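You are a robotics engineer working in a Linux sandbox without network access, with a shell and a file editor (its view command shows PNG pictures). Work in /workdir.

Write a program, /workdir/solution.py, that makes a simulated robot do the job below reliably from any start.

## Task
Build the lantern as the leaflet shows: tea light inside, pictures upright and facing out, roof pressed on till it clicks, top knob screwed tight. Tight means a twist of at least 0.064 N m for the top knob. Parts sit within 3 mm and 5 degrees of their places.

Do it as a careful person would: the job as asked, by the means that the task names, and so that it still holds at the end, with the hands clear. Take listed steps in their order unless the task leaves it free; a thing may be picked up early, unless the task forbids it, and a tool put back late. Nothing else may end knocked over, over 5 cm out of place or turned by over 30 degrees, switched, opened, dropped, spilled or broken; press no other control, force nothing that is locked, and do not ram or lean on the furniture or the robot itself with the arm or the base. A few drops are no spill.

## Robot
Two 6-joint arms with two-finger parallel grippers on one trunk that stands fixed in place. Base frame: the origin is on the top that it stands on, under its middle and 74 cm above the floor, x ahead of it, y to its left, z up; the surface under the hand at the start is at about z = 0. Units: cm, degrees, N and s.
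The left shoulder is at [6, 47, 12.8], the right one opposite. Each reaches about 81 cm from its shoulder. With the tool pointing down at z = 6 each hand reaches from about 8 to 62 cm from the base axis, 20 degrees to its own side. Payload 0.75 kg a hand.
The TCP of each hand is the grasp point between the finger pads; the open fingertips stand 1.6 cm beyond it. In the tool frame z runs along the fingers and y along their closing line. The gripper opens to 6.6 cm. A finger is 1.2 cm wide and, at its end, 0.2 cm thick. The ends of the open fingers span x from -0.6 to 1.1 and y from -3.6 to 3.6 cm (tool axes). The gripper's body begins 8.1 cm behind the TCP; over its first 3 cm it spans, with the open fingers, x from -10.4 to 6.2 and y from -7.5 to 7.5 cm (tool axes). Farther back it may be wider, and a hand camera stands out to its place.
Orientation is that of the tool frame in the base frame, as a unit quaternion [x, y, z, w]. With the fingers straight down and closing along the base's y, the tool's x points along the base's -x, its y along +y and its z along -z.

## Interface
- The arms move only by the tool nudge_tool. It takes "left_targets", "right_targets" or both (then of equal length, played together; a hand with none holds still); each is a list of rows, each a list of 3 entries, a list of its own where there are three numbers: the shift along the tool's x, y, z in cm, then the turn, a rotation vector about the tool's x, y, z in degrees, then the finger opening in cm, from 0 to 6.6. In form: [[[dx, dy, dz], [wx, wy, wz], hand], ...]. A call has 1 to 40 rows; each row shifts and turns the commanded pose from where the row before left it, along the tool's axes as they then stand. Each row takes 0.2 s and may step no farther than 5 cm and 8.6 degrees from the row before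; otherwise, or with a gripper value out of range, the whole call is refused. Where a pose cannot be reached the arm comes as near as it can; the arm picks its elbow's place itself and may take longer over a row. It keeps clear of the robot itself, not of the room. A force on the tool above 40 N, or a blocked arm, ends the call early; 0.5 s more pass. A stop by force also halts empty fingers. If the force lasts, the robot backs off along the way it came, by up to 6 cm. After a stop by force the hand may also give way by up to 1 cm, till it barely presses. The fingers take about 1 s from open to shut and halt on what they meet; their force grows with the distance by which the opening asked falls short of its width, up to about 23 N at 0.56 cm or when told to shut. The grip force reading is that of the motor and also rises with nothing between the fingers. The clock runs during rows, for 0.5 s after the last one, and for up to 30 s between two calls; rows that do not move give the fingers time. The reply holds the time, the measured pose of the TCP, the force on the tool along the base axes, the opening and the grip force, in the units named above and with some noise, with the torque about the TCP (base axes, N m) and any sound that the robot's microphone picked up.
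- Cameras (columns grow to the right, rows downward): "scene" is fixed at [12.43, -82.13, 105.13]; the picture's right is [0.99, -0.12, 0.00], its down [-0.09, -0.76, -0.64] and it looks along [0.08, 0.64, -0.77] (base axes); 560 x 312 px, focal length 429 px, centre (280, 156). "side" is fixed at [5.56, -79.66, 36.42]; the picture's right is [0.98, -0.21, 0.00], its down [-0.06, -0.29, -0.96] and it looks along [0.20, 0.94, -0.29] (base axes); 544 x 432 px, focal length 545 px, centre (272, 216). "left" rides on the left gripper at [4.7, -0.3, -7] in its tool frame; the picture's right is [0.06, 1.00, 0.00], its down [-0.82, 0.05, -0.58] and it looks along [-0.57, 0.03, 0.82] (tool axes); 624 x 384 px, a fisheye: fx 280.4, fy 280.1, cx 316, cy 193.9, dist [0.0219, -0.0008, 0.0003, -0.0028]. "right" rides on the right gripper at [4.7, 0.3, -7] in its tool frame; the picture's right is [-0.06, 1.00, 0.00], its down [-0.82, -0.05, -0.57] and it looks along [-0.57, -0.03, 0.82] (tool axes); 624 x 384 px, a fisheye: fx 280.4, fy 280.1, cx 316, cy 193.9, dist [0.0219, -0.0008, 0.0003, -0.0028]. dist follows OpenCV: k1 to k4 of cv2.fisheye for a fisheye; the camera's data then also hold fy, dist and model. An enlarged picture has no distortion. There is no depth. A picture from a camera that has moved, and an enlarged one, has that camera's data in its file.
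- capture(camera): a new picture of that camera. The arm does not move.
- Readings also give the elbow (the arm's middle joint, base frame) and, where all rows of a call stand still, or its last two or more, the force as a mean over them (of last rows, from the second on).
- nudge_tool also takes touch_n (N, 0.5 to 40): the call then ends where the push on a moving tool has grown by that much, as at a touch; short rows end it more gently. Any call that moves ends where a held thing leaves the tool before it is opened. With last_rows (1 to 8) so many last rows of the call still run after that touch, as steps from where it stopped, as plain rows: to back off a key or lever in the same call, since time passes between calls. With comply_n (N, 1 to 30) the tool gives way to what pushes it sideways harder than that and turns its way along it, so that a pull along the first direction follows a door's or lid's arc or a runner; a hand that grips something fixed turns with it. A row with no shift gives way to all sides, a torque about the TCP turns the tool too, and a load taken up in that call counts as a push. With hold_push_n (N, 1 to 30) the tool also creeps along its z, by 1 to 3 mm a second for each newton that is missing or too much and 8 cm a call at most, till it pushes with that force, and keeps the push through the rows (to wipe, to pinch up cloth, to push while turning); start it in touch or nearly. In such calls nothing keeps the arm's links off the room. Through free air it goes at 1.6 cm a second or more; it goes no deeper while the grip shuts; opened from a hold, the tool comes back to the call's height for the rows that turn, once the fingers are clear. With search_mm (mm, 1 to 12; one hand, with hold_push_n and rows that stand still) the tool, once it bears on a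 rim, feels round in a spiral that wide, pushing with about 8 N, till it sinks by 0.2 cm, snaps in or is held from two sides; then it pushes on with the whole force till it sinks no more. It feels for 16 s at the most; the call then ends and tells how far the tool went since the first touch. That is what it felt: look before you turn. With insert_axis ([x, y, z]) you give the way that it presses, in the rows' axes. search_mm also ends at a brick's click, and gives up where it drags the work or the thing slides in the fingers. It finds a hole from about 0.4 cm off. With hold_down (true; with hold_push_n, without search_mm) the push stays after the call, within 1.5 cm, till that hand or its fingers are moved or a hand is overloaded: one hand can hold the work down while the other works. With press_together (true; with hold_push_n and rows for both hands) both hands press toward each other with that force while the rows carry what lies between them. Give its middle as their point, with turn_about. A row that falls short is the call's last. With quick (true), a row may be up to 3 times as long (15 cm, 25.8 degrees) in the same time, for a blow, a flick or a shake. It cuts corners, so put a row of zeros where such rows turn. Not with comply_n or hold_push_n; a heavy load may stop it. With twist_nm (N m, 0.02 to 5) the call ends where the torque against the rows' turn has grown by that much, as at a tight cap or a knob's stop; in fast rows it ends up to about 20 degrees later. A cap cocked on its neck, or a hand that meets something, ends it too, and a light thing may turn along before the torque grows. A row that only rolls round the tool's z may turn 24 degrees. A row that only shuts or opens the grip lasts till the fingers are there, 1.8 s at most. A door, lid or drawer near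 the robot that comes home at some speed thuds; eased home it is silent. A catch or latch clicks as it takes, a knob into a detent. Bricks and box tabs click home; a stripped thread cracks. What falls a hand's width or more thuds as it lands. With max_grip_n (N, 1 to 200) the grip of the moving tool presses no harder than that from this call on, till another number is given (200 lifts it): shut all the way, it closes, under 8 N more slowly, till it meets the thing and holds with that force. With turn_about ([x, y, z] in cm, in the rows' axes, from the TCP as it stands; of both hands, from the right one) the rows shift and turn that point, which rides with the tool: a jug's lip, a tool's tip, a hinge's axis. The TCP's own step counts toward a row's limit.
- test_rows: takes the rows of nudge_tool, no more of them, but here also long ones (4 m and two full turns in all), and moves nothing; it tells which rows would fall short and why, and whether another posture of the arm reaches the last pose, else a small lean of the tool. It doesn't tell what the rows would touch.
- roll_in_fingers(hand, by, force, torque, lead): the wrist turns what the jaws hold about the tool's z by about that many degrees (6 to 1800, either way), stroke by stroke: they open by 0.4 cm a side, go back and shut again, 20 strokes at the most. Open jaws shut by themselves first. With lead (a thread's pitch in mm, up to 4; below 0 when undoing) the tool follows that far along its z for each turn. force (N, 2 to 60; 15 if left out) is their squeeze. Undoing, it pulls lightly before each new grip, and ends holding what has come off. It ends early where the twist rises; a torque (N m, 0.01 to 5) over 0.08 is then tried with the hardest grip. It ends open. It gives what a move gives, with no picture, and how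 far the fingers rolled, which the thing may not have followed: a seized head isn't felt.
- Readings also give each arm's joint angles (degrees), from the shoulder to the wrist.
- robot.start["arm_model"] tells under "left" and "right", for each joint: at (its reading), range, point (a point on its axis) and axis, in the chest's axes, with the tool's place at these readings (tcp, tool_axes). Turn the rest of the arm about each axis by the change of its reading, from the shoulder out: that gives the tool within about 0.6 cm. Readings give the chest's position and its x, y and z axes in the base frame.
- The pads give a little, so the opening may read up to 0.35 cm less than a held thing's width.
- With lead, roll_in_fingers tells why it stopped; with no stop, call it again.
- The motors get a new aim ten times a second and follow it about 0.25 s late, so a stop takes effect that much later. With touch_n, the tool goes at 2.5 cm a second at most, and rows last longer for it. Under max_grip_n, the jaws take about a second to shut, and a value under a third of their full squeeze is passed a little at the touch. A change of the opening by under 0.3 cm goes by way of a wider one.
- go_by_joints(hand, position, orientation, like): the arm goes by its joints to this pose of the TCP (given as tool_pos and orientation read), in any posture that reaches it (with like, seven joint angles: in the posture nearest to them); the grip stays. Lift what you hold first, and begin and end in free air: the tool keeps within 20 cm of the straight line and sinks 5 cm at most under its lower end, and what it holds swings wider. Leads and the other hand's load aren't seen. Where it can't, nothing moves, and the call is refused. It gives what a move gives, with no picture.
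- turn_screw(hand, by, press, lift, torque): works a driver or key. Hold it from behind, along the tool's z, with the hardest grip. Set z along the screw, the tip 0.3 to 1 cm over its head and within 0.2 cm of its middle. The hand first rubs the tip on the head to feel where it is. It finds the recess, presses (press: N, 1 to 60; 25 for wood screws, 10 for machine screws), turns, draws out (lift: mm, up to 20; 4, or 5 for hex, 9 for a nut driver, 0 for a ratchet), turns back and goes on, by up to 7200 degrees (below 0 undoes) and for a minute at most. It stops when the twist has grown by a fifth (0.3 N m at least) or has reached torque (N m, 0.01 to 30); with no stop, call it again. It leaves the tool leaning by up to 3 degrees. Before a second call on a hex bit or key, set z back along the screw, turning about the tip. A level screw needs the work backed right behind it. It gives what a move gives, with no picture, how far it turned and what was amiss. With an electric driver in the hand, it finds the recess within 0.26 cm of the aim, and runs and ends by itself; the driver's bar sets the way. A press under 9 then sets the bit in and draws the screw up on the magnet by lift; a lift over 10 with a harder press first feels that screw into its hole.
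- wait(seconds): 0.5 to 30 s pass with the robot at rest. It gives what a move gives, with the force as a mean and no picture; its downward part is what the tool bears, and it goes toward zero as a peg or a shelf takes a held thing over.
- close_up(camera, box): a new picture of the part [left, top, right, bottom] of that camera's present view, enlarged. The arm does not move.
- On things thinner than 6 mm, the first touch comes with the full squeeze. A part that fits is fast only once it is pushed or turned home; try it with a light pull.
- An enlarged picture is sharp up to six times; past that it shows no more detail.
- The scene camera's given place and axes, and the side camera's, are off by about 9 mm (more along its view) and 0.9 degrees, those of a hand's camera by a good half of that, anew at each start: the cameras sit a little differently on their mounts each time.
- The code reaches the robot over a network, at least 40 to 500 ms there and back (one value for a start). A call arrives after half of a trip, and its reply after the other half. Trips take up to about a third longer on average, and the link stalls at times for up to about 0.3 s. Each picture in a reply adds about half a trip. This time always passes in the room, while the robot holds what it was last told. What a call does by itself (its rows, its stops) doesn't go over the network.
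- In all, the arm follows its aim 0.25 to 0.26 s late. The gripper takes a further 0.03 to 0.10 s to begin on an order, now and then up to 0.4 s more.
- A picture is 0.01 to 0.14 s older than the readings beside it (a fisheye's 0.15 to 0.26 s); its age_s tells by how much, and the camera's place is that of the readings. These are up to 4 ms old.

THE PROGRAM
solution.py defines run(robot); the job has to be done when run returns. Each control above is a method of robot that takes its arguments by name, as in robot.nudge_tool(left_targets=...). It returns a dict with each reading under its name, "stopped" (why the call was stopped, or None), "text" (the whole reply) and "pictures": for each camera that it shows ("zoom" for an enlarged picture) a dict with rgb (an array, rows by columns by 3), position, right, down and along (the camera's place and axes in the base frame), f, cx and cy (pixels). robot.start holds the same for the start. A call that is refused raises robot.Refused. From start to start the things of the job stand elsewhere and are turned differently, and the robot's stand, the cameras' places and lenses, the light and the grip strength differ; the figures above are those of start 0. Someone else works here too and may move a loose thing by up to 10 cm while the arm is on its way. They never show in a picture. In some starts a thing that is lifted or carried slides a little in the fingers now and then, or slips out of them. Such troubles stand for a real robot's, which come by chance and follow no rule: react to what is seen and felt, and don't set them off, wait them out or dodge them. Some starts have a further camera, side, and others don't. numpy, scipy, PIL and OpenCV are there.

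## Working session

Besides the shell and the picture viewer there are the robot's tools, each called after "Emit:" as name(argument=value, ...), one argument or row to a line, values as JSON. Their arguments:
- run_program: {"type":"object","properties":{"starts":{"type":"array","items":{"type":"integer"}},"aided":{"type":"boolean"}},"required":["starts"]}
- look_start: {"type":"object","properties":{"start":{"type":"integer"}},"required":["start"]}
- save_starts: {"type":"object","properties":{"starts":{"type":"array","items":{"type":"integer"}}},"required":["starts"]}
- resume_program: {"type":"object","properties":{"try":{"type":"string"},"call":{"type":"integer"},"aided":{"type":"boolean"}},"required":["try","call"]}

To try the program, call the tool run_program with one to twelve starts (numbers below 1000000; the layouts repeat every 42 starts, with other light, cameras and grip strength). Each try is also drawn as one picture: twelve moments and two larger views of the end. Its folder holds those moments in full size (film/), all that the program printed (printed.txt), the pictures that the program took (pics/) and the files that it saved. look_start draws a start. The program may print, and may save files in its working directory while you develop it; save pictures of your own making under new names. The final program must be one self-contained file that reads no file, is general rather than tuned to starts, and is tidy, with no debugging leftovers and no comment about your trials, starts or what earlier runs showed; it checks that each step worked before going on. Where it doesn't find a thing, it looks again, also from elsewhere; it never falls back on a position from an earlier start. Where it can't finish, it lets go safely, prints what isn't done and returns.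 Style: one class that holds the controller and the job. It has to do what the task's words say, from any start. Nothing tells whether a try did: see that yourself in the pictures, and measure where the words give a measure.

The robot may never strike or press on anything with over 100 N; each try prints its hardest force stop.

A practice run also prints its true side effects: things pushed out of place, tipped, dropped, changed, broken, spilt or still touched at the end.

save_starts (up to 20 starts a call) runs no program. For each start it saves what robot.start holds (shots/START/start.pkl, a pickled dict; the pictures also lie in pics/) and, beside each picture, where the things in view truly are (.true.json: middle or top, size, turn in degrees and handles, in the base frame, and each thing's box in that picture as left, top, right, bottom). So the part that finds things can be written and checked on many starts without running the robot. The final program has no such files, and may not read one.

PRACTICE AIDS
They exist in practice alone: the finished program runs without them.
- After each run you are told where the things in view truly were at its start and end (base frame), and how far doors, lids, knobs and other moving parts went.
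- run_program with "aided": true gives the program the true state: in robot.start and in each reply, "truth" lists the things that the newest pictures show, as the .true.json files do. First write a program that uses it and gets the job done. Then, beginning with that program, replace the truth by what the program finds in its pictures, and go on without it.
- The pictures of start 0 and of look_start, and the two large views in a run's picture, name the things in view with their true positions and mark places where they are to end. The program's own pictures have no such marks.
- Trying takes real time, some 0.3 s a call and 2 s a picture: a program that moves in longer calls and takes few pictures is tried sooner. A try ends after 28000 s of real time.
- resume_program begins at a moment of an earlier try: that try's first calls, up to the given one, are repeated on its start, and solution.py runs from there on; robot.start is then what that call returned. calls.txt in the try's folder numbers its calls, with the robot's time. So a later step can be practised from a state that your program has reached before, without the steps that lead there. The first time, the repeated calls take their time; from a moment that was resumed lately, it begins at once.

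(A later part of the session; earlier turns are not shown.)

```bash
cd /workdir && cat src/b_core.py
```

```text
# ---------------------------------------------------------------- the controller and the job

JOINTS = [0, 1, 3, 4, 5, 6]
# Standard deviations: joint offsets, sag under load, play in the joints, camera mount.
PLAY = np.array([0.35, 0.5, 0.6, 0.7, 0.7, 0.6]) * DEG
ARM_DOUBT = np.r_[[2.5 * DEG] * 6, [2 * DEG] * 6, PLAY, [0.45] * 3, [0.4 * DEG] * 3]
OPEN, SHUT = 6.6, 0.0


def doubt(*values):
    """Standard deviations of a pose, given in cm and degrees."""
    return np.array(values) * [1, 1, 1, DEG, DEG, DEG]


SLIDE = doubt(0.4, 0.4, 0.4, 5, 5, 5)
PANEL_SEATS = [turn(z=yaw) @ shift(GROOVE, 0, FLOOR) for yaw in QUARTERS]
ROOF_SEAT, KNOB_SEAT = 9.2, 13.7
# The wrist turns the knob from this far before its middle position to this far past it (degrees).
STROKE = 135
# Where the left hand looks from (x, y, z, yaw); the right one mirrors it.
LOOKOUTS = ((14, 14, 25, -20), (26, 16, 22, -95), (28, 26, 23, -145), (16, 28, 26, -15),
            (20, 26, 24, 175), (24, 34, 24, 50), (16, 14, 24, -130), (28, 14, 22, 10))


class LanternBuilder:
    def __init__(self, robot):
        self.robot = robot
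        self.cov = np.zeros((0, 0))
        self.things, self.twists = [], []
        self.surveyed = self.clicked = self.tight = False
        self.screwer = None
        self.arms = [self.add_arm(name) for name in ("left", "right")]
        self.nest, self.frame = self.add("nest", NEST), self.add("frame", FRAME)
        self.racks = [self.add("rack", RACK) for _ in range(2)]
        self.panels = [self.add("panel", PANEL, width=0.3, mouth=POST_TOP - FLOOR, clarity=0) for _ in range(4)]
        self.light = self.add("tea light", LIGHT, width=3.7, mouth=0.47, pinch=[0.35, 0.8], spins=range(0, 360, 15))
        self.roof = self.add("roof", ROOF, width=2.96, mouth=0.6, pinch=[0.35, 3.0], spins=QUARTERS)
        self.knob = self.add("top knob", KNOB, width=2.58, mouth=1.0, pinch=[0.1, 0.3], spins=range(0, 360, 15))
        self.leaflet = self.add("leaflet", LEAFLET)
        self.body = [Record(model=TRUNK, pose=np.eye(4))] + [
            Record(model=COLUMN, pose=shift(*arm.points[1, :2])) for arm in self.arms]
        self.read(robot.start)
        for arm in self.arms:
            side = np.sign(arm.points[1, 1])
            arm.aim, arm.home = arm.read, self.posture(arm, shift(24, side * 38, 28) @ downward(-side * 25))

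    # ------------------------------------------------------------ the filter

    def grow(self, deviations):
        size = len(self.cov)
        self.cov = np.pad(self.cov, (0, len(deviations)))
        self.cov[size:, size:] = np.diag(np.square(deviations))
        return slice(size, len(self.cov))

    def add_arm(self, name):
        start = self.robot.start
        data = start["arm_model"][name]
        chest = rigid(start["chest position"], Rotation.from_matrix(np.transpose(start["chest axes"])))
        axes = np.array(data["axis"])[JOINTS] @ chest[:3, :3].T
        tool = chest @ rigid(data["tcp"], Rotation.from_matrix(np.transpose(data["tool_axes"])))
        view = make_view(start["pictures"][name], np.ones(3, np.float32))
        zero = np.array(data["at"])[JOINTS] * DEG
        return Record(name=name, zero=zero, angles=zero, limits=np.array(data["range"])[JOINTS].T * DEG,
                      points=apply(chest, np.array(data["point"])[JOINTS]), tool=tool,
                      axes=axes / norm(axes, axis=1, keepdims=True), errors=np.zeros((3, 6)),
                      mount=inv(tool) @ view.pose, gain=view.gain, index=self.grow(ARM_DOUBT),
                      sense=np.sign(axes[5] @ tool[:3, 2]), grip=OPEN, load=None)

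    def add(self, name, part, **facts):
        thing = Record(name=name, model=part, pose=None, holder=None, seat=None, origin=np.eye(4),
                       index=self.grow(np.ones(6)), **facts)
        self.things.append(thing)
        return thing

    def known(self, *without):
        return [t for t in self.things if t.pose is not None and not any(t is w for w in without)]

    def other(self, arm):
        return self.arms[arm is self.arms[0]]

    def slip(self, arm, angles):
        """What the true joint angles have beyond the read ones."""
        offset, sag, play = arm.errors
        return offset + sag * levers(arm, angles) + play

    def refresh(self):
        for arm in self.arms:
            arm.pose, arm.twists, _ = forward(arm, arm.angles + self.slip(arm, arm.angles))
            if arm.load:
                arm.load.pose = arm.pose @ arm.load.in_hand

    def read(self, reply):
        """Takes in a reply's readings; what is known of the play fades as the joints move."""
        for arm in self.arms:
            arm.read = rigid(reply[arm.name + "_tool_pos"], Rotation.from_quat(reply[arm.name + "_orientation"]))
            rough = np.array(reply[arm.name + "_joint angles"])[JOINTS] * DEG
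            angles = inverse(arm, arm.read, rough)
            angles = rough if angles is None else angles
            kept = np.exp(-norm(angles - arm.angles) / (40 * DEG))
            play = slice(arm.index.start + 12, arm.index.start + 18)
            arm.errors[2] *= kept
            self.cov[play] *= kept
            self.cov[:, play] *= kept
            self.cov[play, play] += np.diag((1 - kept ** 2) * PLAY ** 2)
            arm.angles, arm.opening = angles, reply[arm.name + "_opening"]
        self.listen(reply)
        self.refresh()

    def listen(self, reply):
        """Keeps track of the roof's catch, which snaps as it takes and pops as it lets go."""
        for sounds in re.findall("heard.*", reply["text"]):
            for sound in re.findall("snap|pop", sounds):
                self.clicked = sound == "snap"

    def adjust(self, step):
        for arm in self.arms:
            arm.errors += step[arm.index][:18].reshape(3, 6)
            arm.mount = arm.mount @ exp(step[arm.index][18:])
        for thing in self.known():
            if thing.holder:
                thing.in_hand = thing.in_hand @ exp(step[thing.index])
            else:
                thing.pose = thing.pose @ exp(step[thing.index])
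        self.refresh()

    def put(self, thing, pose, deviations, base=None):
        """Sets a thing's pose anew, with its doubt counted from the base thing's pose if given."""
        thing.pose = pose
        if thing.holder:
            thing.in_hand = inv(thing.holder.pose) @ pose
        link = np.zeros((6, len(self.cov))) if base is None else adjoint(inv(pose)) @ self.motion(base)
        shared = link @ self.cov
        self.cov[thing.index], self.cov[:, thing.index] = shared, shared.T
        self.cov[thing.index, thing.index] = shared @ link.T + np.diag(deviations ** 2)

    def loosen(self, thing, deviations):
        self.cov[thing.index, thing.index] += np.diag(deviations ** 2)

    def spin(self, thing, yaw):
        """Turns the axes of a symmetric thing about its upright."""
        back = adjoint(turn(z=-yaw))
        thing.pose = thing.pose @ turn(z=yaw)
        self.cov[thing.index] = back @ self.cov[thing.index]
        self.cov[:, thing.index] = self.cov[:, thing.index] @ back.T

    def arm_motion(self, arm, camera=False):
        """How the tool or its camera moves in the base frame with the filter's state."""
        slopes = np.zeros((6, len(self.cov)))
        slopes[:, arm.index] = np.c_[arm.twists, arm.twists * levers(arm, arm.angles), arm.twists,
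                                     adjoint(arm.pose @ arm.mount) * camera]
        return slopes

    def motion(self, thing):
        slopes = self.arm_motion(thing.holder) if thing.holder else np.zeros((6, len(self.cov)))
        if thing.index:
            slopes[:, thing.index] = adjoint(thing.pose)
        return slopes

    # ------------------------------------------------------------ looking

    def look(self, arm, points=None, margin=25):
        """A picture from a hand's camera: all of its view, or enlarged around the points."""
        if points is None:
            reply = self.robot.capture(camera=arm.name)
        else:
            arm.lens.pose = arm.pose @ arm.mount
            pixels = np.clip(project(arm.lens, points), 0, arm.lens.size)
            far = norm(points.mean(0) - arm.lens.pose[:3, 3])
            half = np.clip(max(np.ptp(pixels, axis=0).max() / 2 + margin, 2000 / far), 55, 170)
            middle = np.clip((pixels.min(0) + pixels.max(0)) / 2, half, arm.lens.size - half)
            frame = [int(v) for v in np.r_[middle - half, middle + half]]
            reply = self.robot.close_up(camera=arm.name, box=frame)
        self.listen(reply)
        view = make_view(reply["pictures"][arm.name if points is None else "zoom"], arm.gain)
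        view.arm, view.pose, arm.gain = arm, arm.pose @ arm.mount, view.gain
        if points is None:
            arm.lens = Record(focal=view.focal, centre=view.centre, fisheye=view.fisheye, size=view.size)
        return view

    def scenery(self, view, thing):
        """All that may hide the thing or lie behind it."""
        masks = [Record(model=MASKS[side], pose=arm.pose @ shift(y=side * arm.opening / 2))
                 for arm in self.arms for side in (1, -1)]
        masks.append(Record(model=HAND_MASK, pose=self.other(view.arm).pose))
        return self.known(thing) + self.body + masks

    def match(self, view, thing, least=0.5, wider=None, others=None):
        """Fits the thing to the view and updates the filter if enough of its edges are found.

        wider is a doubt that the thing is granted on top where it then fits much better.
        """
        arm = view.arm

        def relative():
            view.pose = arm.pose @ arm.mount
            return inv(view.pose) @ (thing.pose if thing.index else arm.pose)

        seen = relative()
        slopes = adjoint(inv(thing.pose)) @ (self.motion(thing) - self.arm_motion(arm, camera=True))
        grain = norm(seen[:3, 3]) / min(view.focal[0], 900)
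        noise = np.diag(doubt(*[0.005 + 0.25 * grain] * 3, *[0.05 + 1.5 * grain] * 3) ** 2)
        prior = slopes @ self.cov @ slopes.T + noise
        others = self.scenery(view, thing) if others is None else others
        twist, left, support = fit(view, thing.model, thing.pose, others, prior)
        if wider is not None and support < 0.8:
            second = fit(view, thing.model, thing.pose, others, prior + np.diag(wider ** 2))
            if second[2] > max(support + 0.15, least + 0.1):
                self.loosen(thing, wider)
                (twist, left, support), prior = second, prior + np.diag(wider ** 2)
        if support < least or twist @ np.linalg.solve(prior, twist) > 60:
            return False
        gain = self.cov @ slopes.T @ inv(prior)
        goal = seen @ exp((prior - noise) @ np.linalg.solve(prior, twist))
        for _ in range(3):
            self.adjust(gain @ log(inv(relative()) @ goal))
        relative()
        self.cov -= gain @ (prior - left) @ gain.T
        self.cov = (self.cov + self.cov.T) / 2
        return True

    def match_fingers(self, view):
        """Finds where the camera sits from the outline of its own fingers."""
        arm = view.arm
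        part = model(*[((FINGER + [0, arm.opening / 2, 0]) * [1, side, 1], BLACK) for side in (1, -1)])
        ends = part.points[:, 2] > -2
        part.points, part.runs, part.front, part.back = (
            values[ends] for values in (part.points, part.runs, part.front, part.back))
        return self.match(view, Record(name="fingers", model=part, pose=arm.pose, holder=arm, index=None), 0.6, others=[])

    def discover(self, view, thing, least):
        """Spots a thing that stands on the bench and confirms it by its edges."""
        thing.pose = None
        for score, pose in spot([view], thing.model):
            middle = apply(pose, thing.model.probes[0][1]).mean(0, keepdims=True)
            taken = any(distance(other, middle)[0] < 0.5 for other in self.known())
            if score >= least and not taken and norm(middle - view.pose[:3, 3]) < 55:
                self.put(thing, pose, doubt(1.5, 1.5, 0.02, 0.1, 0.1, 7 if len(thing.model.yaws) > 1 else 0.1))
                if self.match(view, thing, 0.6):
                    return True
                thing.pose = None
        return False

    def read_picture(self, view, panel):
        """Turns the panel's model round, if need be, so that its picture faces +x."""
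        eye = apply(inv(panel.pose), view.pose[:3, 3]) - [0, 0, 5]
        points = apply(panel.pose, box([0], np.linspace(-2.6, 2.6, 12), np.linspace(2.8, 7, 10)))
        sight = points - view.pose[:3, 3]
        owner = cast([panel] + self.scenery(view, panel), view.pose[:3, 3], sight / norm(sight, axis=1)[:, None])[3]
        shades = lookup(view.tones[..., 0], project(view, points), np.nan)[owner == 0]
        shades = shades[np.isfinite(shades)]
        clarity = abs(eye[0]) / (eye @ eye) * view.focal[0] * len(shades) / len(points)
        if len(shades) > 70 and clarity > max(panel.clarity, 1.2):
            panel.clarity, panel.contrast = clarity, np.ptp(np.percentile(shades, (8, 80)))
            if (panel.contrast > 0.15) != (eye[0] > 0):
                self.spin(panel, 180)

    def take_stock(self, arm):
        """Looks from where the hand is: refines what is known and searches for the rest."""
        view = self.look(arm)
        if not arm.load:
            self.match_fingers(view)
        for thing in [self.frame, self.nest] + self.racks:
            if thing.pose is not None:
                self.match(view, thing, 0.55)
        if self.frame.pose is None and self.discover(view, self.frame, 0.45):
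            self.put(self.nest, self.frame.pose, doubt(0.06, 0.06, 0.01, 0.05, 0.05, 0.5), self.frame)
            self.match(view, self.nest)
        for rack, panels in zip(self.racks, (self.panels[:2], self.panels[2:])):
            if rack.pose is None and self.discover(view, rack, 0.4):
                for panel, place in zip(panels, (-5, 5)):
                    self.put(panel, rack.pose @ shift(0, place, 0.4), doubt(0.05, 0.5, 0.03, 0.2, 1, 0.3), rack)
        for panel in self.panels:
            if panel.pose is not None and panel.seat is None and self.match(view, panel, 0.55):
                self.read_picture(view, panel)
        for thing, least in ((self.roof, 0.45), (self.knob, 0.55), (self.light, 0.6)):
            if thing.pose is None:
                self.discover(view, thing, least)
        return view

    # ------------------------------------------------------------ moving

    def posture(self, arm, pose, seed=None):
        """Read joint angles that truly put the tool at the pose, or None if out of range."""
        if seed is None:
            wrist = apply(pose, np.array([0, 0, -20.0])) - arm.points[1]
            ahead = arm.points[4] - arm.points[1]
            swing = np.angle(complex(*wrist[:2]) / complex(*ahead[:2])) * arm.axes[0, 2]
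            if norm(wrist) > 60.2:
                return None
            seed = np.r_[arm.zero[0] + swing, np.array([10, 80, 0, 80, 0]) * DEG]
            facing = inv(forward(arm, seed)[0]) @ pose
            seed[5] = arm.sense * np.arctan2(facing[1, 0] - facing[0, 1], facing[0, 0] + facing[1, 1])
        angles = inverse(arm, pose, seed)
        if angles is None:
            return None
        angles = angles - self.slip(arm, angles - self.slip(arm, angles))
        angles[5] = (angles[5] + np.pi) % (2 * np.pi) - np.pi
        return angles

    def strain(self, arm, angles):
        """A posture's cost: nought when at ease, growing toward the limits, infinite beyond."""
        if angles is None:
            return np.inf
        low, high = arm.limits / DEG
        low[2:5], high[3] = (26, -100, 12), 100
        room = np.minimum(angles / DEG - low, high - angles / DEG) - 4
        if room.min() < 0:
            return np.inf
        return (np.maximum(0, 1 - room / [10, 10, 25, 40, 15, 15]) ** 2) @ [1, 1, 4, 1, 1, 1]

    def balls(self, arm, angles, opening):
        """Spheres that cover the hand and the forearm in a posture."""
        pose, _, joints = forward(arm, angles + self.slip(arm, angles))
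        finger = FINGER_BALLS + [0, opening / 2, 0, 0]
        balls = np.r_[finger, finger * [1, -1, 1, 1], HAND_BALLS]
        forearm = np.linspace(joints[4], joints[2], 6)[1:]
        return pose, np.r_[np.c_[apply(pose, balls[:, :3]), balls[:, 3]], np.c_[forearm, [4.5] * 5]]

    def gap(self, balls, *without):
        """Least distance from the spheres to the things and the robot's fixed parts."""
        things = [thing for thing in self.known(*without) if not thing.holder]
        return min((distance(thing, balls[:, :3]) - balls[:, 3]).min() for thing in things + self.body)

    @staticmethod
    def apart(balls, others):
        return (norm(balls[:, None, :3] - others[:, :3], axis=2) - balls[:, 3:] - others[:, 3]).min()

    def send(self, arm, aims, stride=2.5, rest=1):
        """Leads the arm's aim through read poses in straight pieces."""
        rows, ends, aim = [], [], arm.aim
        for goal in aims:
            step = log(inv(aim) @ goal)
            for left in range(int(max(norm(step[:3]) / stride, norm(step[3:]) / (7 * DEG))) + 1, 0, -1):
                step = log(inv(aim) @ goal) / left
                aim = aim @ exp(step)
                rows.append([step[:3].tolist(), (step[3:] / DEG).tolist(), arm.grip])
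                ends.append(aim)
        rows += [[[0, 0, 0], [0, 0, 0], arm.grip]] * rest
        ends += [aim] * rest
        for first in range(0, len(rows), 40):
            reply = self.robot.nudge_tool(**{arm.name + "_targets": rows[first:first + 40]})
            self.read(reply)
            arm.aim = ends[:first + 40][-1]
            halted = reply["stopped"] or "out of reach" in reply["text"] or norm((arm.aim - arm.read)[:3, 3]) > 3.5
            if halted:
                arm.aim = arm.read
            if arm.load and arm.grip == SHUT and not self.holds(arm, arm.load):
                lost = self.drop(arm)
                self.forget(lost)
                raise RuntimeError(f"the {lost.name} left the fingers")
            if halted:
                raise RuntimeError(f"the {arm.name} arm was stopped")
        return reply

    @staticmethod
    def holds(arm, thing):
        return max(thing.width - 0.6, 0.11) < arm.opening < thing.width + 0.3

    def drop(self, arm):
        thing = arm.load
        arm.load = thing.holder = None
        return thing

    def forget(self, thing):
        """Gives up what was known of a thing's place; a panel is expected where it was taken."""
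        if thing.model is PANEL:
            self.put(thing, thing.origin, doubt(0.3, 0.7, 0.1, 1, 2, 1))
        else:
            thing.origin, thing.pose, thing.seat = thing.pose, None, None

    def move(self, arm, pose):
        """Goes straight to a pose nearby, allowing for how far the arm now trails its aim."""
        angles = self.posture(arm, pose, arm.angles)
        if angles is None:
            raise RuntimeError(f"the {arm.name} arm can't reach")
        return self.send(arm, [forward(arm, angles)[0] @ inv(arm.read) @ arm.aim])

    def route(self, arm, angles):
        """The lowest arc through the joints to a posture that keeps clear, and its clearance."""
        partner = self.other(arm)
        partner = self.balls(partner, partner.angles, partner.opening)[1]
        shares = np.linspace(0, 1, int(np.abs(angles - arm.angles).max() / (5 * DEG)) + 6)[:, None]
        best = None
        for lift in (0, 5, 10, 16, 24, 34):
            arc = np.sin(np.pi * shares) ** 0.7 * lift * DEG * [0, -1, 0, 0, 0.6, 0]
            path = np.clip(arm.angles + shares * (angles - arm.angles) + arc, *(arm.limits + [[0.03], [-0.03]]))
            gaps = []
            for step in path:
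                pose, balls = self.balls(arm, step, arm.opening)
                if arm.load:
                    corners = apply(pose @ arm.load.in_hand, arm.load.model.corners)
                    balls = np.r_[np.c_[corners, np.zeros(len(corners))], balls]
                gaps.append(min(self.gap(balls), self.apart(balls, partner) - 1, (balls[:, 2] - balls[:, 3]).min()))
            spare = (gaps - np.minimum(3, np.interp(shares[:, 0], (0, 0.3, 0.7, 1), (gaps[0], 3, 3, gaps[-1])))).min()
            if best is None or spare > best[1] + 0.2:
                best = path[1:], spare
            if spare > -0.4:
                break
        return best

    def travel(self, arm, angles):
        """Goes to a posture through free air; the other arm makes way if it has to."""
        if angles is None:
            raise RuntimeError(f"the {arm.name} arm can't reach")
        path, spare = self.route(arm, angles)
        partner = self.other(arm)
        if spare < -0.4 and not partner.load and angles is not arm.home:
            self.park(partner)
            path, spare = self.route(arm, angles)
        self.send(arm, [shift(z=0.3) @ forward(arm, step)[0] for step in path], stride=3.5, rest=2)

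    def park(self, arm):
        if np.abs(arm.angles - arm.home).max() > 8 * DEG:
            self.travel(arm, arm.home)

    def set_grip(self, arm, opening):
        arm.grip = opening
        self.send(arm, [], rest=3)

    @staticmethod
    def offset(arm, anchor, target):
        """Twist from the target to the anchor, a pose that rides with the tool."""
        return log(inv(target) @ arm.pose @ anchor)

    def steer(self, arm, anchor, target, rise, gain=0.6):
        """One step up or down that also brings the anchor nearer to the target's upright."""
        offset = self.offset(arm, anchor, target)
        aim = offset * (1 - gain)
        aim[2] = offset[2] + rise
        self.move(arm, target @ exp(aim) @ inv(anchor))

    def lower(self, arm, anchor, target, goal, step, patience=2.0):
        """Steers the anchor down to a height over the target; if held up before, eases off: False."""
        missing, height = 0.0, self.offset(arm, anchor, target)[2]
        while height > goal + 0.05:
            fall = np.clip(0.6 * (height - goal), 0.2, step)
            self.steer(arm, anchor, target, -fall, 0.6 if missing < 0.15 else 0.2)
            before, height = height, self.offset(arm, anchor, target)[2]
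            missing = 0 if before - height > 0.6 * fall else missing + fall - before + height
            if missing > patience and (arm.aim - arm.read)[2, 3] < -0.4:
                self.send(arm, [shift(z=0.7 * missing) @ arm.aim])
                return False
        return True
```

```bash
cd /workdir && cat src/c_job.py
```

```text
    # ------------------------------------------------------------ planning

    def effort(self, arm, poses, opening, *touched):
        """Cost of taking the hand through the poses: strained postures and want of clearance."""
        cost, angles = 0.0, None
        for pose in poses:
            angles = self.posture(arm, pose, angles)
            cost += self.strain(arm, angles)
            if cost == np.inf:
                break
            cost += 5 * max(0, 0.8 - self.gap(self.balls(arm, angles, opening)[1], *touched)) ** 2
        return cost

    def vantage(self, arm, target, poses, facing=None):
        """A posture from which the arm sees the target, clear of the other hand at its poses.

        facing is a direction from which, or from behind which, the view should be slanting.
        """
        worker = self.other(arm)
        busy = [self.balls(worker, self.posture(worker, pose), 3)[1] for pose in poses]
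        everywhere = np.concatenate(busy)
        choices = []
        for yaw, far, pitch, lean in product(range(0, 360, 15), (22, 25, 29, 34, 40), (18, 28, 40), (10, 25, 40)):
            sight = (turn(z=yaw) @ turn(y=pitch))[:3, 0]
            slant = 0 if facing is None else abs(turn(z=yaw)[:3, 0] @ facing) - 0.72
            choices.append((far / 6 + abs(pitch - 28) / 25 + abs(55 - lean - pitch) / 40 + 12 * slant ** 2,
                            shift(*(target - far * sight)) @ downward(yaw, lean) @ shift(*-arm.mount[:3, 3])))
        best = np.inf, None
        for cost, pose in sorted(choices, key=lambda choice: choice[0]):
            if cost > best[0]:
                break
            eye = apply(pose, arm.mount[:3, 3])
            sights = np.c_[np.linspace(eye, target, 8)[:-2], np.linspace(1, 2.5, 6)]
            hand = np.c_[apply(pose, HAND_BALLS[:, :3]), HAND_BALLS[:, 3]]
            if self.apart(hand, everywhere) < 3 or self.apart(sights, busy[0]) < 0 or self.gap(sights[:4]) < 0:
                continue
            angles = self.posture(arm, pose)
            cost += self.strain(arm, angles)
            if cost < best[0]:
                balls = self.balls(arm, angles, OPEN)[1]
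                if min(self.gap(balls), self.apart(balls, everywhere)) > 3:
                    best = cost, angles
        return best[1]

    def panel_plan(self):
        """(panel, arm, grip, seat) for the panel to be set next, out of the easiest sharing of all."""
        panels = [panel for panel in self.panels if panel.seat is None]
        seats = [seat for seat in PANEL_SEATS if not any(panel.seat is seat for panel in self.panels)]
        table = {}
        for arm, side, lean in product(self.arms, (-90, 90), (0, 8, 16, 24, 32)):
            grip = shift(0, -np.sign(side) * 1.0, PANEL_HEIGHT - 1.5) @ downward(side, lean) @ shift(*-PINCH)
            takes = [self.effort(arm, [shift(z=z) @ panel.pose @ grip for z in (4, 0)], 2, *self.panels)
                     for panel in panels]
            gives = [self.effort(arm, [self.frame.pose @ shift(z=9.5) @ seat @ grip], 0.3) for seat in seats]
            for (i, take), (j, give) in product(enumerate(takes), enumerate(gives)):
                cost = 0.4 * take + give + (lean / 20) ** 2 + 1
                if (i, j) not in table or cost < table[i, j][0]:
                    table[i, j] = min(cost, 1e3), arm, grip
        order = min(permutations(range(len(seats))), key=lambda o: sum(table[pair][0] for pair in enumerate(o)))
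        i, j = min(enumerate(order), key=lambda pair: table[pair][0])
        return panels[i], *table[i, j][1:], seats[j]

    def loose_plan(self, thing, places, hover, touched, leans):
        """The easiest way to bring a thing from the bench to one of the places."""
        best = Record(cost=np.inf)
        for arm, lean in product(self.arms, leans):
            grip = self.top_grip(thing, lean)
            give, place = min((self.effort(arm, [shift(z=z) @ place @ grip for z in (hover, 0)], thing.width,
                                           thing, *touched) + (lean / 18) ** 2, i) for i, place in enumerate(places))
            if give < best.cost:
                take, yaw = self.easiest_take(arm, thing, thing.pose, grip)
                if take + give < best.cost:
                    best = Record(cost=take + give, arm=arm, grip=grip, yaw=yaw, place=place)
        return best

    @staticmethod
    def top_grip(thing, lean):
        along, height = thing.pinch
        return shift(z=height + abs(lean) / 100) @ downward(0, lean) @ shift(-along, 0, -PINCH[2])

    def easiest_take(self, arm, thing, pose, grip):
        """(cost, yaw) of the best turn of the grip about a thing that stands at the pose."""
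        return min((self.effort(arm, [shift(z=z) @ pose @ turn(z=yaw) @ grip for z in (6, 0)],
                                thing.width + 2.2, thing), yaw) for yaw in thing.spins)

    def free_spot(self, thing):
        """The clear place on the bench where both hands get at the thing most easily."""
        def cost(place):
            room = self.gap(np.array([[*place[:2, 3], 1, thing.model.radius]]), thing)
            if room < 2:
                return np.inf
            takes = [self.easiest_take(arm, thing, place, self.top_grip(thing, 0))[0] for arm in self.arms]
            return sum(takes) - 0.2 * min(room, 6) + 0.01 * norm((place - thing.pose)[:2, 3])

        return min((shift(*point) for point in box(range(8, 38, 3), range(-9, 10, 3), [0])), key=cost)

    @staticmethod
    def hover(thing, seat):
        """Height over its seat at which a carried thing clears the lantern."""
        return max(thing.mouth, POST_TOP - seat[2, 3]) + 2.5

    def lantern(self):
        return [self.nest, self.frame] + [thing for thing in self.things if thing.seat is not None]

    # ------------------------------------------------------------ finding

    def lookouts(self):
        return [(arm, shift(x, side * y, z) @ downward(side * yaw, -5))
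                for x, y, z, yaw in LOOKOUTS for arm, side in zip(self.arms, (1, -1))]

    def look_out(self, arm, pose):
        angles = self.posture(arm, pose)
        arm.grip = OPEN
        self.travel(arm, angles)
        return self.take_stock(arm)

    def survey(self):
        """Looks over the bench from both hands till the frame, the racks and the pictures are made out."""
        views, lookouts = [], self.lookouts()
        for count, (arm, pose) in enumerate(lookouts[0:8:2] + lookouts[1:8:2] + lookouts[8:] + lookouts[:8]):
            views.append((self.look_out(arm, pose), arm.angles))
            if count == 7:
                for view, angles in views:
                    view.pose = forward(view.arm, angles + self.slip(view.arm, angles))[0] @ view.arm.mount
                for _, place in spot([view for view, _ in views], LEAFLET)[:1]:
                    self.put(self.leaflet, place, doubt(1, 1, 0.02, 0.1, 0.1, 2))
            self.surveyed = self.frame.pose is not None and all(panel.clarity for panel in self.panels)
            if count >= 7 and self.surveyed:
                return
        raise RuntimeError("the frame or the panels can't be made out")

    def find(self, thing):
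        """Searches for a loose thing, first from the places that face where it was last."""
        def remoteness(lookout):
            return norm((lookout[1] @ shift(-14, 0, 23) - thing.origin)[:2, 3])

        for arm, pose in sorted(self.lookouts(), key=remoteness):
            if thing.pose is None:
                self.look_out(arm, pose)
        if thing.pose is None:
            raise RuntimeError(f"the {thing.name} can't be found")

    # ------------------------------------------------------------ handling

    def grasp(self, arm, thing, grip):
        """Takes the thing with the tool at grip (in the thing's axes), looking on the way down."""
        arm.grip = min(thing.width + 2.2, OPEN)
        self.park(self.other(arm))
        self.travel(arm, self.posture(arm, shift(z=6) @ thing.pose @ grip))
        for height in (3.5, 1.5, 0):
            thing.origin = thing.pose
            view = self.look(arm, apply(thing.pose, thing.model.corners))
            for rack in self.racks:
                self.match(view, rack)
            self.loosen(thing, doubt(0.1, 0.1, 0, 0, 0, 0.5))
            if not self.match(view, thing, 0.45, doubt(1, 1, 0, 0, 0, 8)):
                self.forget(thing)
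                raise RuntimeError(f"the {thing.name} is not where it was")
            self.lower(arm, inv(grip), thing.pose, height, 2)
        self.set_grip(arm, SHUT)
        if not self.holds(arm, thing):
            self.set_grip(arm, thing.width + 2.2)
            self.forget(thing)
            raise RuntimeError(f"the fingers missed the {thing.name}")
        arm.load, thing.holder, thing.origin = thing, arm, thing.pose
        held = inv(arm.pose) @ thing.pose
        self.put(thing, arm.pose @ shift(y=-held[1, 3]) @ held, doubt(0.1, 0.1, 0.1, 1.5, 1.5, 1.5))
        self.lift(arm, 5)

    def lift(self, arm, height):
        start = arm.pose
        upright = shift(*start[:3, 3])
        for rise in (1.0, height - 1.0):
            self.steer(arm, inv(start) @ upright, upright, rise)

    def release(self, arm, room):
        """Opens the fingers by so much and leaves the thing where it was held."""
        pose, thing = arm.load.pose, self.drop(arm)
        self.put(thing, pose, doubt(0.15, 0.15, 0.2, 1.5, 1.5, 1.5), self.frame)
        self.set_grip(arm, thing.width + room)

    def set_down(self, arm, place):
        """Stands the held thing at a place on the bench or in a rack."""
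        thing = arm.load
        self.travel(arm, self.posture(arm, shift(z=4) @ place @ inv(thing.in_hand)))
        view = self.look(arm, apply(thing.pose, thing.model.corners), 80)
        for rack in self.racks:
            self.match(view, rack)
        self.match(view, thing, 0.35, SLIDE)
        self.lower(arm, thing.in_hand, place, 2.2, 1)
        self.lower(arm, thing.in_hand, place, -1, 0.3, 0.8)
        self.release(arm, 2)
        self.put(thing, place, doubt(0.5, 0.5, 0.02, 0.1, 0.1, 3))
        self.lift(arm, 6)

    def fetch(self, thing, seats, leans):
        """Takes a loose thing in a hand that reaches one of its seats, by way of the other if need be."""
        def plan():
            return self.loose_plan(thing, [self.frame.pose @ seat for seat in seats],
                                   self.hover(thing, seats[0]), self.lantern(), leans)

        def take(way):
            self.spin(thing, way.yaw)
            self.grasp(way.arm, thing, way.grip)

        self.find(thing)
        direct = plan()
        if direct.cost > 2.6:
            place = self.free_spot(thing)
            places = [place @ turn(z=yaw) for yaw in range(0, 360, 30)]
            relay = self.loose_plan(thing, places, 4, [], (0, 10, -10, 20, -20, 30, -30))
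            if relay.cost + 1 < direct.cost:
                take(relay)
                self.set_down(relay.arm, places[relay.place])
                direct = plan()
        if direct.cost == np.inf:
            raise RuntimeError(f"the {thing.name} is out of reach")
        take(direct)
        thing.goal = seats[direct.place]

    def watch(self, arm, thing):
        """Measures the thing and the lantern from both hands; False if neither finds the thing."""
        self.loosen(thing, doubt(0.02, 0.02, 0.02, 0.2, 0.2, 0.2))
        self.loosen(self.frame, doubt(0.01, 0.01, 0, 0, 0, 0.05))
        lantern = apply(self.frame.pose, FRAME.corners)
        seen = []
        for camera, part in ((arm, np.zeros((1, 3))), (self.other(arm), thing.model.corners)):
            view = self.look(camera, np.r_[lantern, apply(thing.pose, part)], 10)
            for fixed in [self.nest, self.frame] + [self.roof] * (thing is self.knob):
                self.match(view, fixed)
            seen.append(self.match(view, thing, 0.35, SLIDE))
        return any(seen)

    def carry(self, thing, rolls=(0,)):
        """Brings the held thing over its seat and the other hand's camera to where it sees both."""
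        arm, watcher = thing.holder, self.other(thing.holder)
        target = self.frame.pose @ thing.goal
        poses = [target @ shift(z=z) @ inv(thing.in_hand) @ turn(z=roll)
                 for roll in rolls for z in (self.hover(thing, thing.goal), thing.mouth, 0)]
        self.travel(arm, self.posture(arm, poses[0]))
        watcher.grip = OPEN
        self.travel(watcher, self.vantage(watcher, apply(target, np.array([0, 0, thing.mouth])), poses,
                                          target[:3, 0] if thing.model is PANEL else None))
        self.watch(arm, thing)
        return arm

    def line_up(self, arm, seat):
        """Holds the thing just over the mouth of its seat, until a new look agrees."""
        thing = arm.load
        for _ in range(4):
            self.lower(arm, thing.in_hand, self.frame.pose @ seat, thing.mouth + 0.9, 2)
            self.watch(arm, thing)
            offset = self.offset(arm, thing.in_hand, self.frame.pose @ seat)
            if norm(offset[:2]) < 0.35 and norm(offset[3:]) < 2.5 * DEG:
                return
            self.steer(arm, thing.in_hand, self.frame.pose @ seat, thing.mouth + 1.5 - offset[2], 0.9)

    def enter(self, arm, depth, patience=0.7):
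        """Lets the held thing down till it is so deep in its seat or clicks, lifting it where it catches."""
        thing, self.clicked = arm.load, False
        for attempt in range(12):
            trial = thing.goal @ turn(z=137 * attempt) @ shift(0.03 * attempt ** 0.5) @ turn(z=-137 * attempt)
            self.line_up(arm, trial)
            if self.lower(arm, thing.in_hand, self.frame.pose @ trial, thing.mouth - depth, 0.3, patience):
                return
            if thing is self.roof and self.clicked:
                return
            self.steer(arm, thing.in_hand, self.frame.pose @ trial, 1.6, 0)
        self.set_down(arm, thing.origin)
        raise RuntimeError(f"the {thing.name} does not go in")

    def leave(self, arm, room, rise):
        """Lets go of the thing in its seat, if it has got there, and draws the hand up."""
        thing = arm.load
        if self.offset(arm, thing.in_hand, self.frame.pose @ thing.goal)[2] > 0.6:
            raise RuntimeError(f"the {thing.name} sticks above its seat")
        self.release(arm, room)
        self.lift(arm, rise)
        self.watch(arm, thing)
        thing.seat = thing.goal
        self.put(thing, self.frame.pose @ thing.seat, doubt(0.06, 0.06, 0.04, 0.3, 0.3, 0.3), self.frame)

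    def roll(self, arm, angle, sink=0.0):
        """Turns the wrist about the fingers; gives the twist against it."""
        aim = shift(z=-sink) @ arm.aim
        reply = self.send(arm, [aim @ turn(z=angle / 2), aim @ turn(z=angle)])
        return -arm.read[:3, 2] @ reply[arm.name + "_wrist_torque"]

    def stroke(self, arm):
        """Turns the knob as far as the wrist goes, or till the twist shows it to be tight.

        The hand sinks with the thread, since a pull on the knob would undo the roof's catch.
        """
        self.set_grip(arm, SHUT)
        pace = brisk = 30 if self.thread_left() > 0.45 else 10
        while arm.sense * arm.angles[5] < (STROKE - 3) * DEG and self.holds(arm, self.knob) and not self.tight:
            pace = min(pace, STROKE - arm.sense * arm.angles[5] / DEG)
            self.twists.append(self.roll(arm, pace, pace / 1500))
            recent = np.array(self.twists[-3:]) - np.median(self.twists)
            pace = 1 if recent[-1] > 0.1 else 3 if recent.max() > 0.055 else brisk
            if len(self.twists) > 20:
                self.tight = recent.mean() > 0.09
                if not self.clicked:
                    break
        self.set_grip(arm, 4)

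    def thread_left(self):
        return (inv(self.roof.pose) @ self.knob.pose)[2, 3] - (KNOB_SEAT - ROOF_SEAT)

    def over_roof(self, arm, along, spacing):
        """(anchor, target) that put the fingers upright on the roof's middle, at the nearest yaw in that spacing."""
        facing = inv(self.roof.pose) @ arm.pose
        yaw = spacing * round(np.arctan2(-facing[0, 1], facing[1, 1]) / DEG / spacing)
        return shift(along, 0, PINCH[2]) @ inv(downward(yaw)), self.roof.pose

    def press_roof(self, arm):
        """Presses the roof home again, with the fingertips on both sides of its boss."""
        anchor, target = self.over_roof(arm, PINCH[0], 90)
        self.steer(arm, anchor, target, 1.2, 1)
        self.watch(arm, self.knob)
        self.lower(arm, anchor, target, 3.1, 1)
        for _ in range(12):
            if not self.clicked:
                self.send(arm, [shift(z=-0.25) @ arm.aim])
        self.lift(arm, 5)

    def back_off(self):
        """Draws both hands straight up, clear of whatever they were at."""
        for arm in self.arms:
            if not arm.load and arm.grip == SHUT:
                self.set_grip(arm, min(arm.opening + 1.4, OPEN))
            ceiling = 21 if norm((arm.pose - self.frame.pose)[:2, 3]) < 10 else 14
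            if arm.pose[2, 3] < ceiling - 2:
                self.lift(arm, min(ceiling - arm.pose[2, 3], 10))
            if not arm.load:
                self.take_stock(arm)

    # ------------------------------------------------------------ the job

    def set_light(self):
        if not self.light.holder:
            self.fetch(self.light, [shift(z=FLOOR) @ turn(z=yaw) for yaw in QUARTERS], [0])
        arm = self.carry(self.light)
        self.enter(arm, 0.3)
        self.lower(arm, self.light.in_hand, self.frame.pose @ self.light.goal, 0, 0.3, 0.4)
        self.leave(arm, 0.9, 11)

    def set_panel(self):
        panel = next((panel for panel in self.panels if panel.holder), None)
        if panel is None:
            panel, arm, grip, panel.goal = self.panel_plan()
            self.grasp(arm, panel, grip)
        arm = self.carry(panel)
        self.enter(arm, 0.6)
        self.watch(arm, panel)
        self.lower(arm, panel.in_hand, self.frame.pose @ panel.goal, 0.1, 0.8, 1.0)
        self.leave(arm, 1.4, 5)

    def set_roof(self):
        if not self.roof.holder:
            self.fetch(self.roof, [shift(z=ROOF_SEAT) @ turn(z=yaw) for yaw in QUARTERS], (0, -10, 10, -20, 20))
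        arm = self.carry(self.roof)
        self.enter(arm, 3, 1.6)
        self.leave(arm, 1.6, 6)

    def set_knob(self):
        """Stands the knob on the roof's stud and gives it its first turn."""
        knob = self.knob
        if not knob.holder:
            self.fetch(knob, [shift(z=KNOB_SEAT) @ turn(z=yaw) for yaw in QUARTERS], [0])
        angles = self.posture(knob.holder, self.frame.pose @ knob.goal @ inv(knob.in_hand))
        if angles is not None:
            knob.goal = knob.goal @ turn(z=knob.holder.sense * angles[5] / DEG + STROKE)
        arm = self.screwer = self.carry(knob, range(0, 2 * STROKE + 1, 45))
        self.line_up(arm, knob.goal)
        self.lower(arm, knob.in_hand, self.frame.pose @ knob.goal, -1, 0.25, 0.4)
        pose = knob.pose
        self.put(self.drop(arm), pose, doubt(0.1, 0.1, 0.15, 1, 1, 0.1), self.roof)
        knob.seat = knob.goal
        self.stroke(arm)

    def tighten(self):
        """Screws the knob down stroke by stroke, centring the open fingers on it in between."""
        arm, knob = self.screwer, self.knob
        for _ in range(20):
            if not self.clicked:
                self.press_roof(arm)
            if self.tight and self.clicked:
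                self.lift(arm, 6)
                return
            for share in (0.5, 1):
                self.roll(arm, share * (-STROKE - arm.sense * arm.angles[5] / DEG), -0.4)
                self.loosen(knob, doubt(0, 0, 0.1, 0, 0, 0))
                if not self.watch(arm, knob):
                    self.forget(knob)
                    raise RuntimeError("the top knob has come off")
            anchor, target = self.over_roof(arm, 0, 1)
            while self.offset(arm, anchor, target)[2] < 5.7:
                self.steer(arm, anchor, target, 0.5)
            self.lower(arm, anchor, target, 5.2, 0.6)
            self.stroke(arm)
        raise RuntimeError("the top knob does not tighten")

    def steps_left(self):
        return [(name, step) for name, step, done in (
            ("survey", self.survey, self.surveyed),
            ("tea light", self.set_light, self.light.seat is not None),
            *[("panel", self.set_panel, panel.seat is not None) for panel in self.panels],
            ("roof", self.set_roof, self.roof.seat is not None),
            ("top knob", self.set_knob, self.knob.seat is not None),
            ("tightening", self.tighten, self.tight and self.clicked)) if not done]

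    def attempt(self, step, *arguments):
        try:
            step(*arguments)
        except (RuntimeError, self.robot.Refused) as trouble:
            print("Setback:", trouble)
            return False
        return True

    def build(self):
        setbacks = 0
        while self.steps_left() and setbacks < 8:
            if not self.attempt(self.steps_left()[0][1]):
                setbacks += 1
                self.attempt(self.back_off)
        for arm in self.arms:
            if arm.load:
                self.attempt(self.set_down, arm, arm.load.origin)
            self.attempt(self.park, arm)
        left = [name for name, _ in self.steps_left()]
        print("Not done: " + ", ".join(left) if left else "The lantern is built.")


def run(robot):
    LanternBuilder(robot).build()
```

```bash
cd /workdir && cat src/d_dev.py src/e_script.py mk.sh summ.sh lib.py t_frame.py; ls runs | tail -30; ls
```

```text
# ================================================================ development only
import pickle, time, os, traceback
np.set_printoptions(suppress=True, linewidth=200, precision=2)
def tw(T): x = log(T); return np.r_[x[:3], x[3:] / DEG]
class Tap:
    def __init__(s, robot): s.robot = robot; s.start = robot.start; s.Refused = robot.Refused; s.n = 0; s.tape = [('start', {}, robot.start)]; s.truth = None; s.last = robot.start
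    def __getattr__(s, name):
        def call(**kw):
            r = getattr(s.robot, name)(**kw); s.n += 1
            s.tape.append((name, kw, {k: ({c: {a: b for a, b in p.items() if a != 'rgb'} for c, p in v.items()} if k == 'pictures' else v) for k, v in r.items()}))
            if 'clock' in r: s.last = r
            if r.get('truth'): s.truth = r['truth']
            extra = [l for l in r['text'].split('\n') if not l.startswith(('left_', 'right_', 'chest', 'clock', 'taken')) and 'joints allow' not in l and 'of its own' not in l]
            if extra or r['stopped']: print(f'  [{s.n}] {name}:', r['stopped'], ' | '.join(extra)[:400])
            return r
        return call
_fit = fit; LAST = {}
def fit(view, part, pose, others, prior):
    out = _fit(view, part, pose, others, prior); LAST.update(out=out, pose=pose @ exp(out[0]), others=others, prior=prior, cam=view.pose); return out
class Dev(LanternBuilder):
    shots = []; quiet = False
    def look(s, arm, *a, **k):
        v = super().look(arm, *a, **k); v.n = s.robot.n; v.marks = []; Dev.shots.append(Record(n=v.n, name=arm.name, im=np.clip(v.smooth, 0, 255).astype(np.uint8), marks=v.marks)); return v
    def match(s, view, thing, *a, **k):
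        ok = super().match(view, thing, *a, **k); t, c, sup = LAST['out']
        if sup > 0:
            keep = view.pose; view.pose = LAST['cam']
            e = outline(view, thing.model, LAST['pose'], LAST['others']); view.marks.append((project(view, apply(LAST['pose'], e.points)), ok)); view.pose = keep
            if not s.quiet or not ok: print(f'   m[{view.n}] {view.arm.name[0]} f{view.focal[0]:.0f} {thing.name:9s} {"ok" if ok else "NO"} sup {sup:.2f} n {len(e.points)} chi {t @ np.linalg.solve(LAST["prior"], t):.0f}', np.r_[t[:3], t[3:] / DEG])
        return ok
    def route(s, arm, angles):
        p, sp = super().route(arm, angles)
        if sp < -0.4: print('  route spare', arm.name, round(sp, 1))
        return p, sp
    def steer(s, arm, anchor, target, rise, *a):
        super().steer(arm, anchor, target, rise, *a); o = s.offset(arm, anchor, target)
        if not s.quiet: print(f'    st[{s.robot.n}] {rise:5.2f} off', np.r_[o[:3], o[3:] / DEG], 'lag', (arm.aim - arm.read)[:3, 3], 'F', s.robot.last[arm.name + '_wrist_force'], arm.opening)
    count = None
    def steps_left(s):
        left = super().steps_left()
        if len(left) != s.count: s.count = len(left); s.keep(f's{9 - len(left)}'); s.truth()
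        return left
    def truth(s, only=''):
        for t in s.robot.truth or []:
            if only in t['name'] and 'leaflet' not in t['name']: print('   TRUE', t['name'], t.get('centre'), 'yaw', t.get('yaw'), 'tilt', t.get('tilt'))
    def attempt(s, step, *a):
        def go():
            try: step(*a)
            except Exception: print('   ' + traceback.format_exc().replace('\n', '\n   ')[-900:]); raise
        return super().attempt(go)
    def back_off(s):
        s.keep(f'b{s.robot.n}'); s.truth(); super().back_off(); s.truth()
    def press_roof(s, arm):
        print(f'## [{s.robot.n}] press_roof'); super().press_roof(arm)
    def grasp(s, arm, thing, grip):
        print(f'## [{s.robot.n}] grasp', thing.name, arm.name, 'at', tw(thing.pose), 'grip', tw(grip)); super().grasp(arm, thing, grip)
    def set_down(s, arm, place):
        print(f'## [{s.robot.n}] set_down', tw(place)); super().set_down(arm, place)
    def look_out(s, arm, pose):
        print(f'## [{s.robot.n}] look_out', arm.name, pose[:3, 3]); return super().look_out(arm, pose)
    def line_up(s, arm, seat):
        print(f'## [{s.robot.n}] line_up'); super().line_up(arm, seat)
    def watch(s, arm, thing):
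        ok = super().watch(arm, thing); print(f'   W[{s.robot.n}]', thing.name, ok, tw(inv(s.frame.pose @ thing.goal) @ thing.pose), 'hand', tw(inv(arm.pose) @ thing.pose)[:3], (inv(arm.pose) @ thing.pose)[:3, 2] / DEG); return ok
    def leave(s, arm, *a):
        print(f'## [{s.robot.n}] leave', tw(inv(s.frame.pose @ arm.load.goal) @ arm.load.pose)); super().leave(arm, *a)
    def stroke(s, arm):
        e = lambda: apply(inv(s.roof.pose) @ arm.pose, PINCH * [0, 0, 1]); n = len(s.twists)
        print(f'## [{s.robot.n}] stroke knob', tw(inv(s.roof.pose) @ s.knob.pose)[:5], 'tips', e(), 'lag', (arm.aim - arm.read)[:3, 3]); super().stroke(arm)
        print('     twists', *[round(t * 100) for t in s.twists[n:]], 'tips', e(), 'tight', s.tight); s.truth('knob')
    def report(s):
        for t in s.known(): print('   ', t.name, tw(t.pose), np.sqrt(np.diag(s.cov[t.index, t.index]))[:3], *([round(t.clarity, 1), round(getattr(t, 'contrast', -1), 2)] if t.name == 'panel' else []))
        for a in s.arms: print('   ', a.name, *(a.errors / DEG), a.mount[:3, 3])
    def keep(s, tag):
        print(f'== checkpoint {tag} call {s.robot.n} clock {s.robot.last["clock"]}')
        pickle.dump({k: v for k, v in s.__dict__.items() if k != 'robot'}, open(f'ck_{tag}.pkl', 'wb'))
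    def restore(s, f):
        s.__dict__.update(pickle.load(open(f, 'rb')))
        for t in s.panels:
            if t.seat is not None: t.seat = min(PANEL_SEATS, key=lambda p: norm(p - t.seat))
            if hasattr(t, 'goal'): t.goal = min(PANEL_SEATS, key=lambda p: norm(p - t.goal))
        for t, m in zip(s.things, [NEST, FRAME, RACK, RACK] + [PANEL] * 4 + [LIGHT, ROOF, KNOB, LEAFLET]): t.model = m
    def dump(s):
        os.makedirs('ov', exist_ok=True)
        for v in Dev.shots:
            im = np.ascontiguousarray((255 * (v.im[..., ::-1] / 255.) ** 0.75).astype(np.uint8))
            for uv, ok in v.marks:
                for u in uv: cv2.circle(im, (int(u[0] * 8), int(u[1] * 8)), 7, (0, 255, 0) if ok else (255, 0, 255), -1, cv2.LINE_AA, 3)
            cv2.imwrite(f'ov/{v.n:04d}_{v.name}.jpg', im, [1, 88])
        if TAPE: pickle.dump(s.robot.tape, open('tape.pkl', 'wb'))
TAPE = True
def run(robot):
    t0 = time.process_time(); s = Dev.__new__(Dev); tap = Tap(robot)
    try:
        if RESUME: s.robot = tap; s.restore(RESUME[0]); tap.n = RESUME[1]
        else: s.__init__(tap)
        script(s)
    except BaseException as e:
        print(traceback.format_exc())
        if not isinstance(e, Exception): raise
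    finally:
        s.dump(); print('calls', tap.n, 'pictures', len(Dev.shots), 'cpu', round(time.process_time() - t0), 'clock', tap.last['clock'])
RESUME = None
def script(s):
    s.build(); s.report()
#!/bin/bash
cd /workdir
if [ "$1" = final ]; then cat src/a_head.py src/b_core.py src/c_job.py > solution.py
else cat src/a_head.py src/b_core.py src/c_job.py src/d_dev.py src/e_script.py > solution.py; fi
python3 -c "import ast;ast.parse(open('solution.py').read())" && wc -l solution.py
#!/bin/bash
for d in "$@"; do echo "=== $d"; grep -E "Setback|heard|tight True|route spare|press_roof|Not done|is built|Error|^calls|^  \[" $d/printed.txt | cut -c1-200 | head -${N:-25}; done
import sys
src=''.join(open(f'/workdir/src/{f}.py').read() for f in('a_head','b_core','c_job','d_dev'))
exec(src)
def load(ck):
    s=Dev.__new__(Dev);s.restore(ck);return s
def joints(run,ck,h,lo=0,hi=9999):
    tape=pickle.load(open(f'runs/{run}/tape.pkl','rb'));s=load(ck);arm=s.arms[h=='right'];aim=arm.aim;n=int(os.environ.get('N0',0));qa=arm.angles;prev=None
    for name,kw,r in tape[1:]:
        n+=1
        if name!='nudge_tool' or h+'_targets' not in kw: continue
        for d,w,g in kw[h+'_targets']: aim=aim@exp(np.r_[d,np.array(w)*DEG])
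        read=rigid(r[h+'_tool_pos'],Rotation.from_quat(r[h+'_orientation']));q=inverse(arm,read,np.array(r[h+'_joint angles'])[JOINTS]*DEG);qa=inverse(arm,aim,q)
        if prev is not None and lo<=n<=hi: print(n,len(kw[h+'_targets']),'daim',(qa-prev[0])/DEG,'dq',(q-prev[1])/DEG,'q-aim',(q-qa)/DEG)
        prev=qa,q
    print(q/DEG)
exec(open('lib.py').read())
import glob,json,sys
from PIL import Image
def views(run,limit=8):
    out=[]
    for f in sorted(glob.glob(f'runs/{run}/pics/*.json')):
        if 'true' in f or '000_' in f or 'zoom' in f: continue
        d=json.load(open(f)); d['rgb']=np.array(Image.open(f[:-5]+'.png').convert('RGB')); out.append((f,make_view(d,np.ones(3,np.float32))))
        if len(out)==limit: break
    return out
if __name__=='__main__':
  for run,xy in (('030_start4',(24.5,0)),('030_start14',(24.5,5)),('030_start6',(14.5,0)),('030_start11',(14.5,5))):
    print(run)
    for f,v in views(run):
        best=None
        for p in box(np.arange(-3,3.1,.5),np.arange(-3,3.1,.5),[0]):
            T=shift(xy[0]+p[0],xy[1]+p[1]); sc=[]
            for c,pts in FRAME.probes:
                px=project(v,apply(T,pts)); sh=lookup(colour_map(v,c),px,0.3); be=lookup(colour_map(v,BENCH),px,0)
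                sc.append((sh if c==BENCH else sh*(1-be)).mean())
            if best is None or np.prod(sc)>np.prod(best[0]): best=sc,T
        t=lookup(v.tones[...,0],project(v,apply(best[1],FRAME.probes[0][1])))
        print(' ',f[-13:-5],np.array(best[0]),round(np.prod(best[0]),2),'tone',np.percentile(t,(10,50,90)),[(round(s,2),tuple(p[:2,3].round())) for s,p in spot([v],FRAME)][:2])
015_start0
016_start0
017_start0
018_start0
019_start0
020_start0
021_start0
022_start0
023_start0
024_start0
025_start0
026_start0
027_start1
027_start18
027_start2
027_start5
028_start2
029_start18
030_start10
030_start11
030_start12
030_start13
030_start14
030_start15
030_start3
030_start4
030_start6
030_start7
030_start8
030_start9
an1.py
an10.py
an11.py
an12.py
an2.py
an3.py
an4.py
an5.py
an6.py
an7.py
an8.py
an9.py
base.py
geo.py
kin.py
lib.py
mk.sh
pics
plot.py
runs
sheet.py
shots
solution.py
src
src_bak1
src_bak2
start0
summ.sh
t_frame.py
t_plan.py
t_spot.py
t_sup.py
tmp
vis0.py
```

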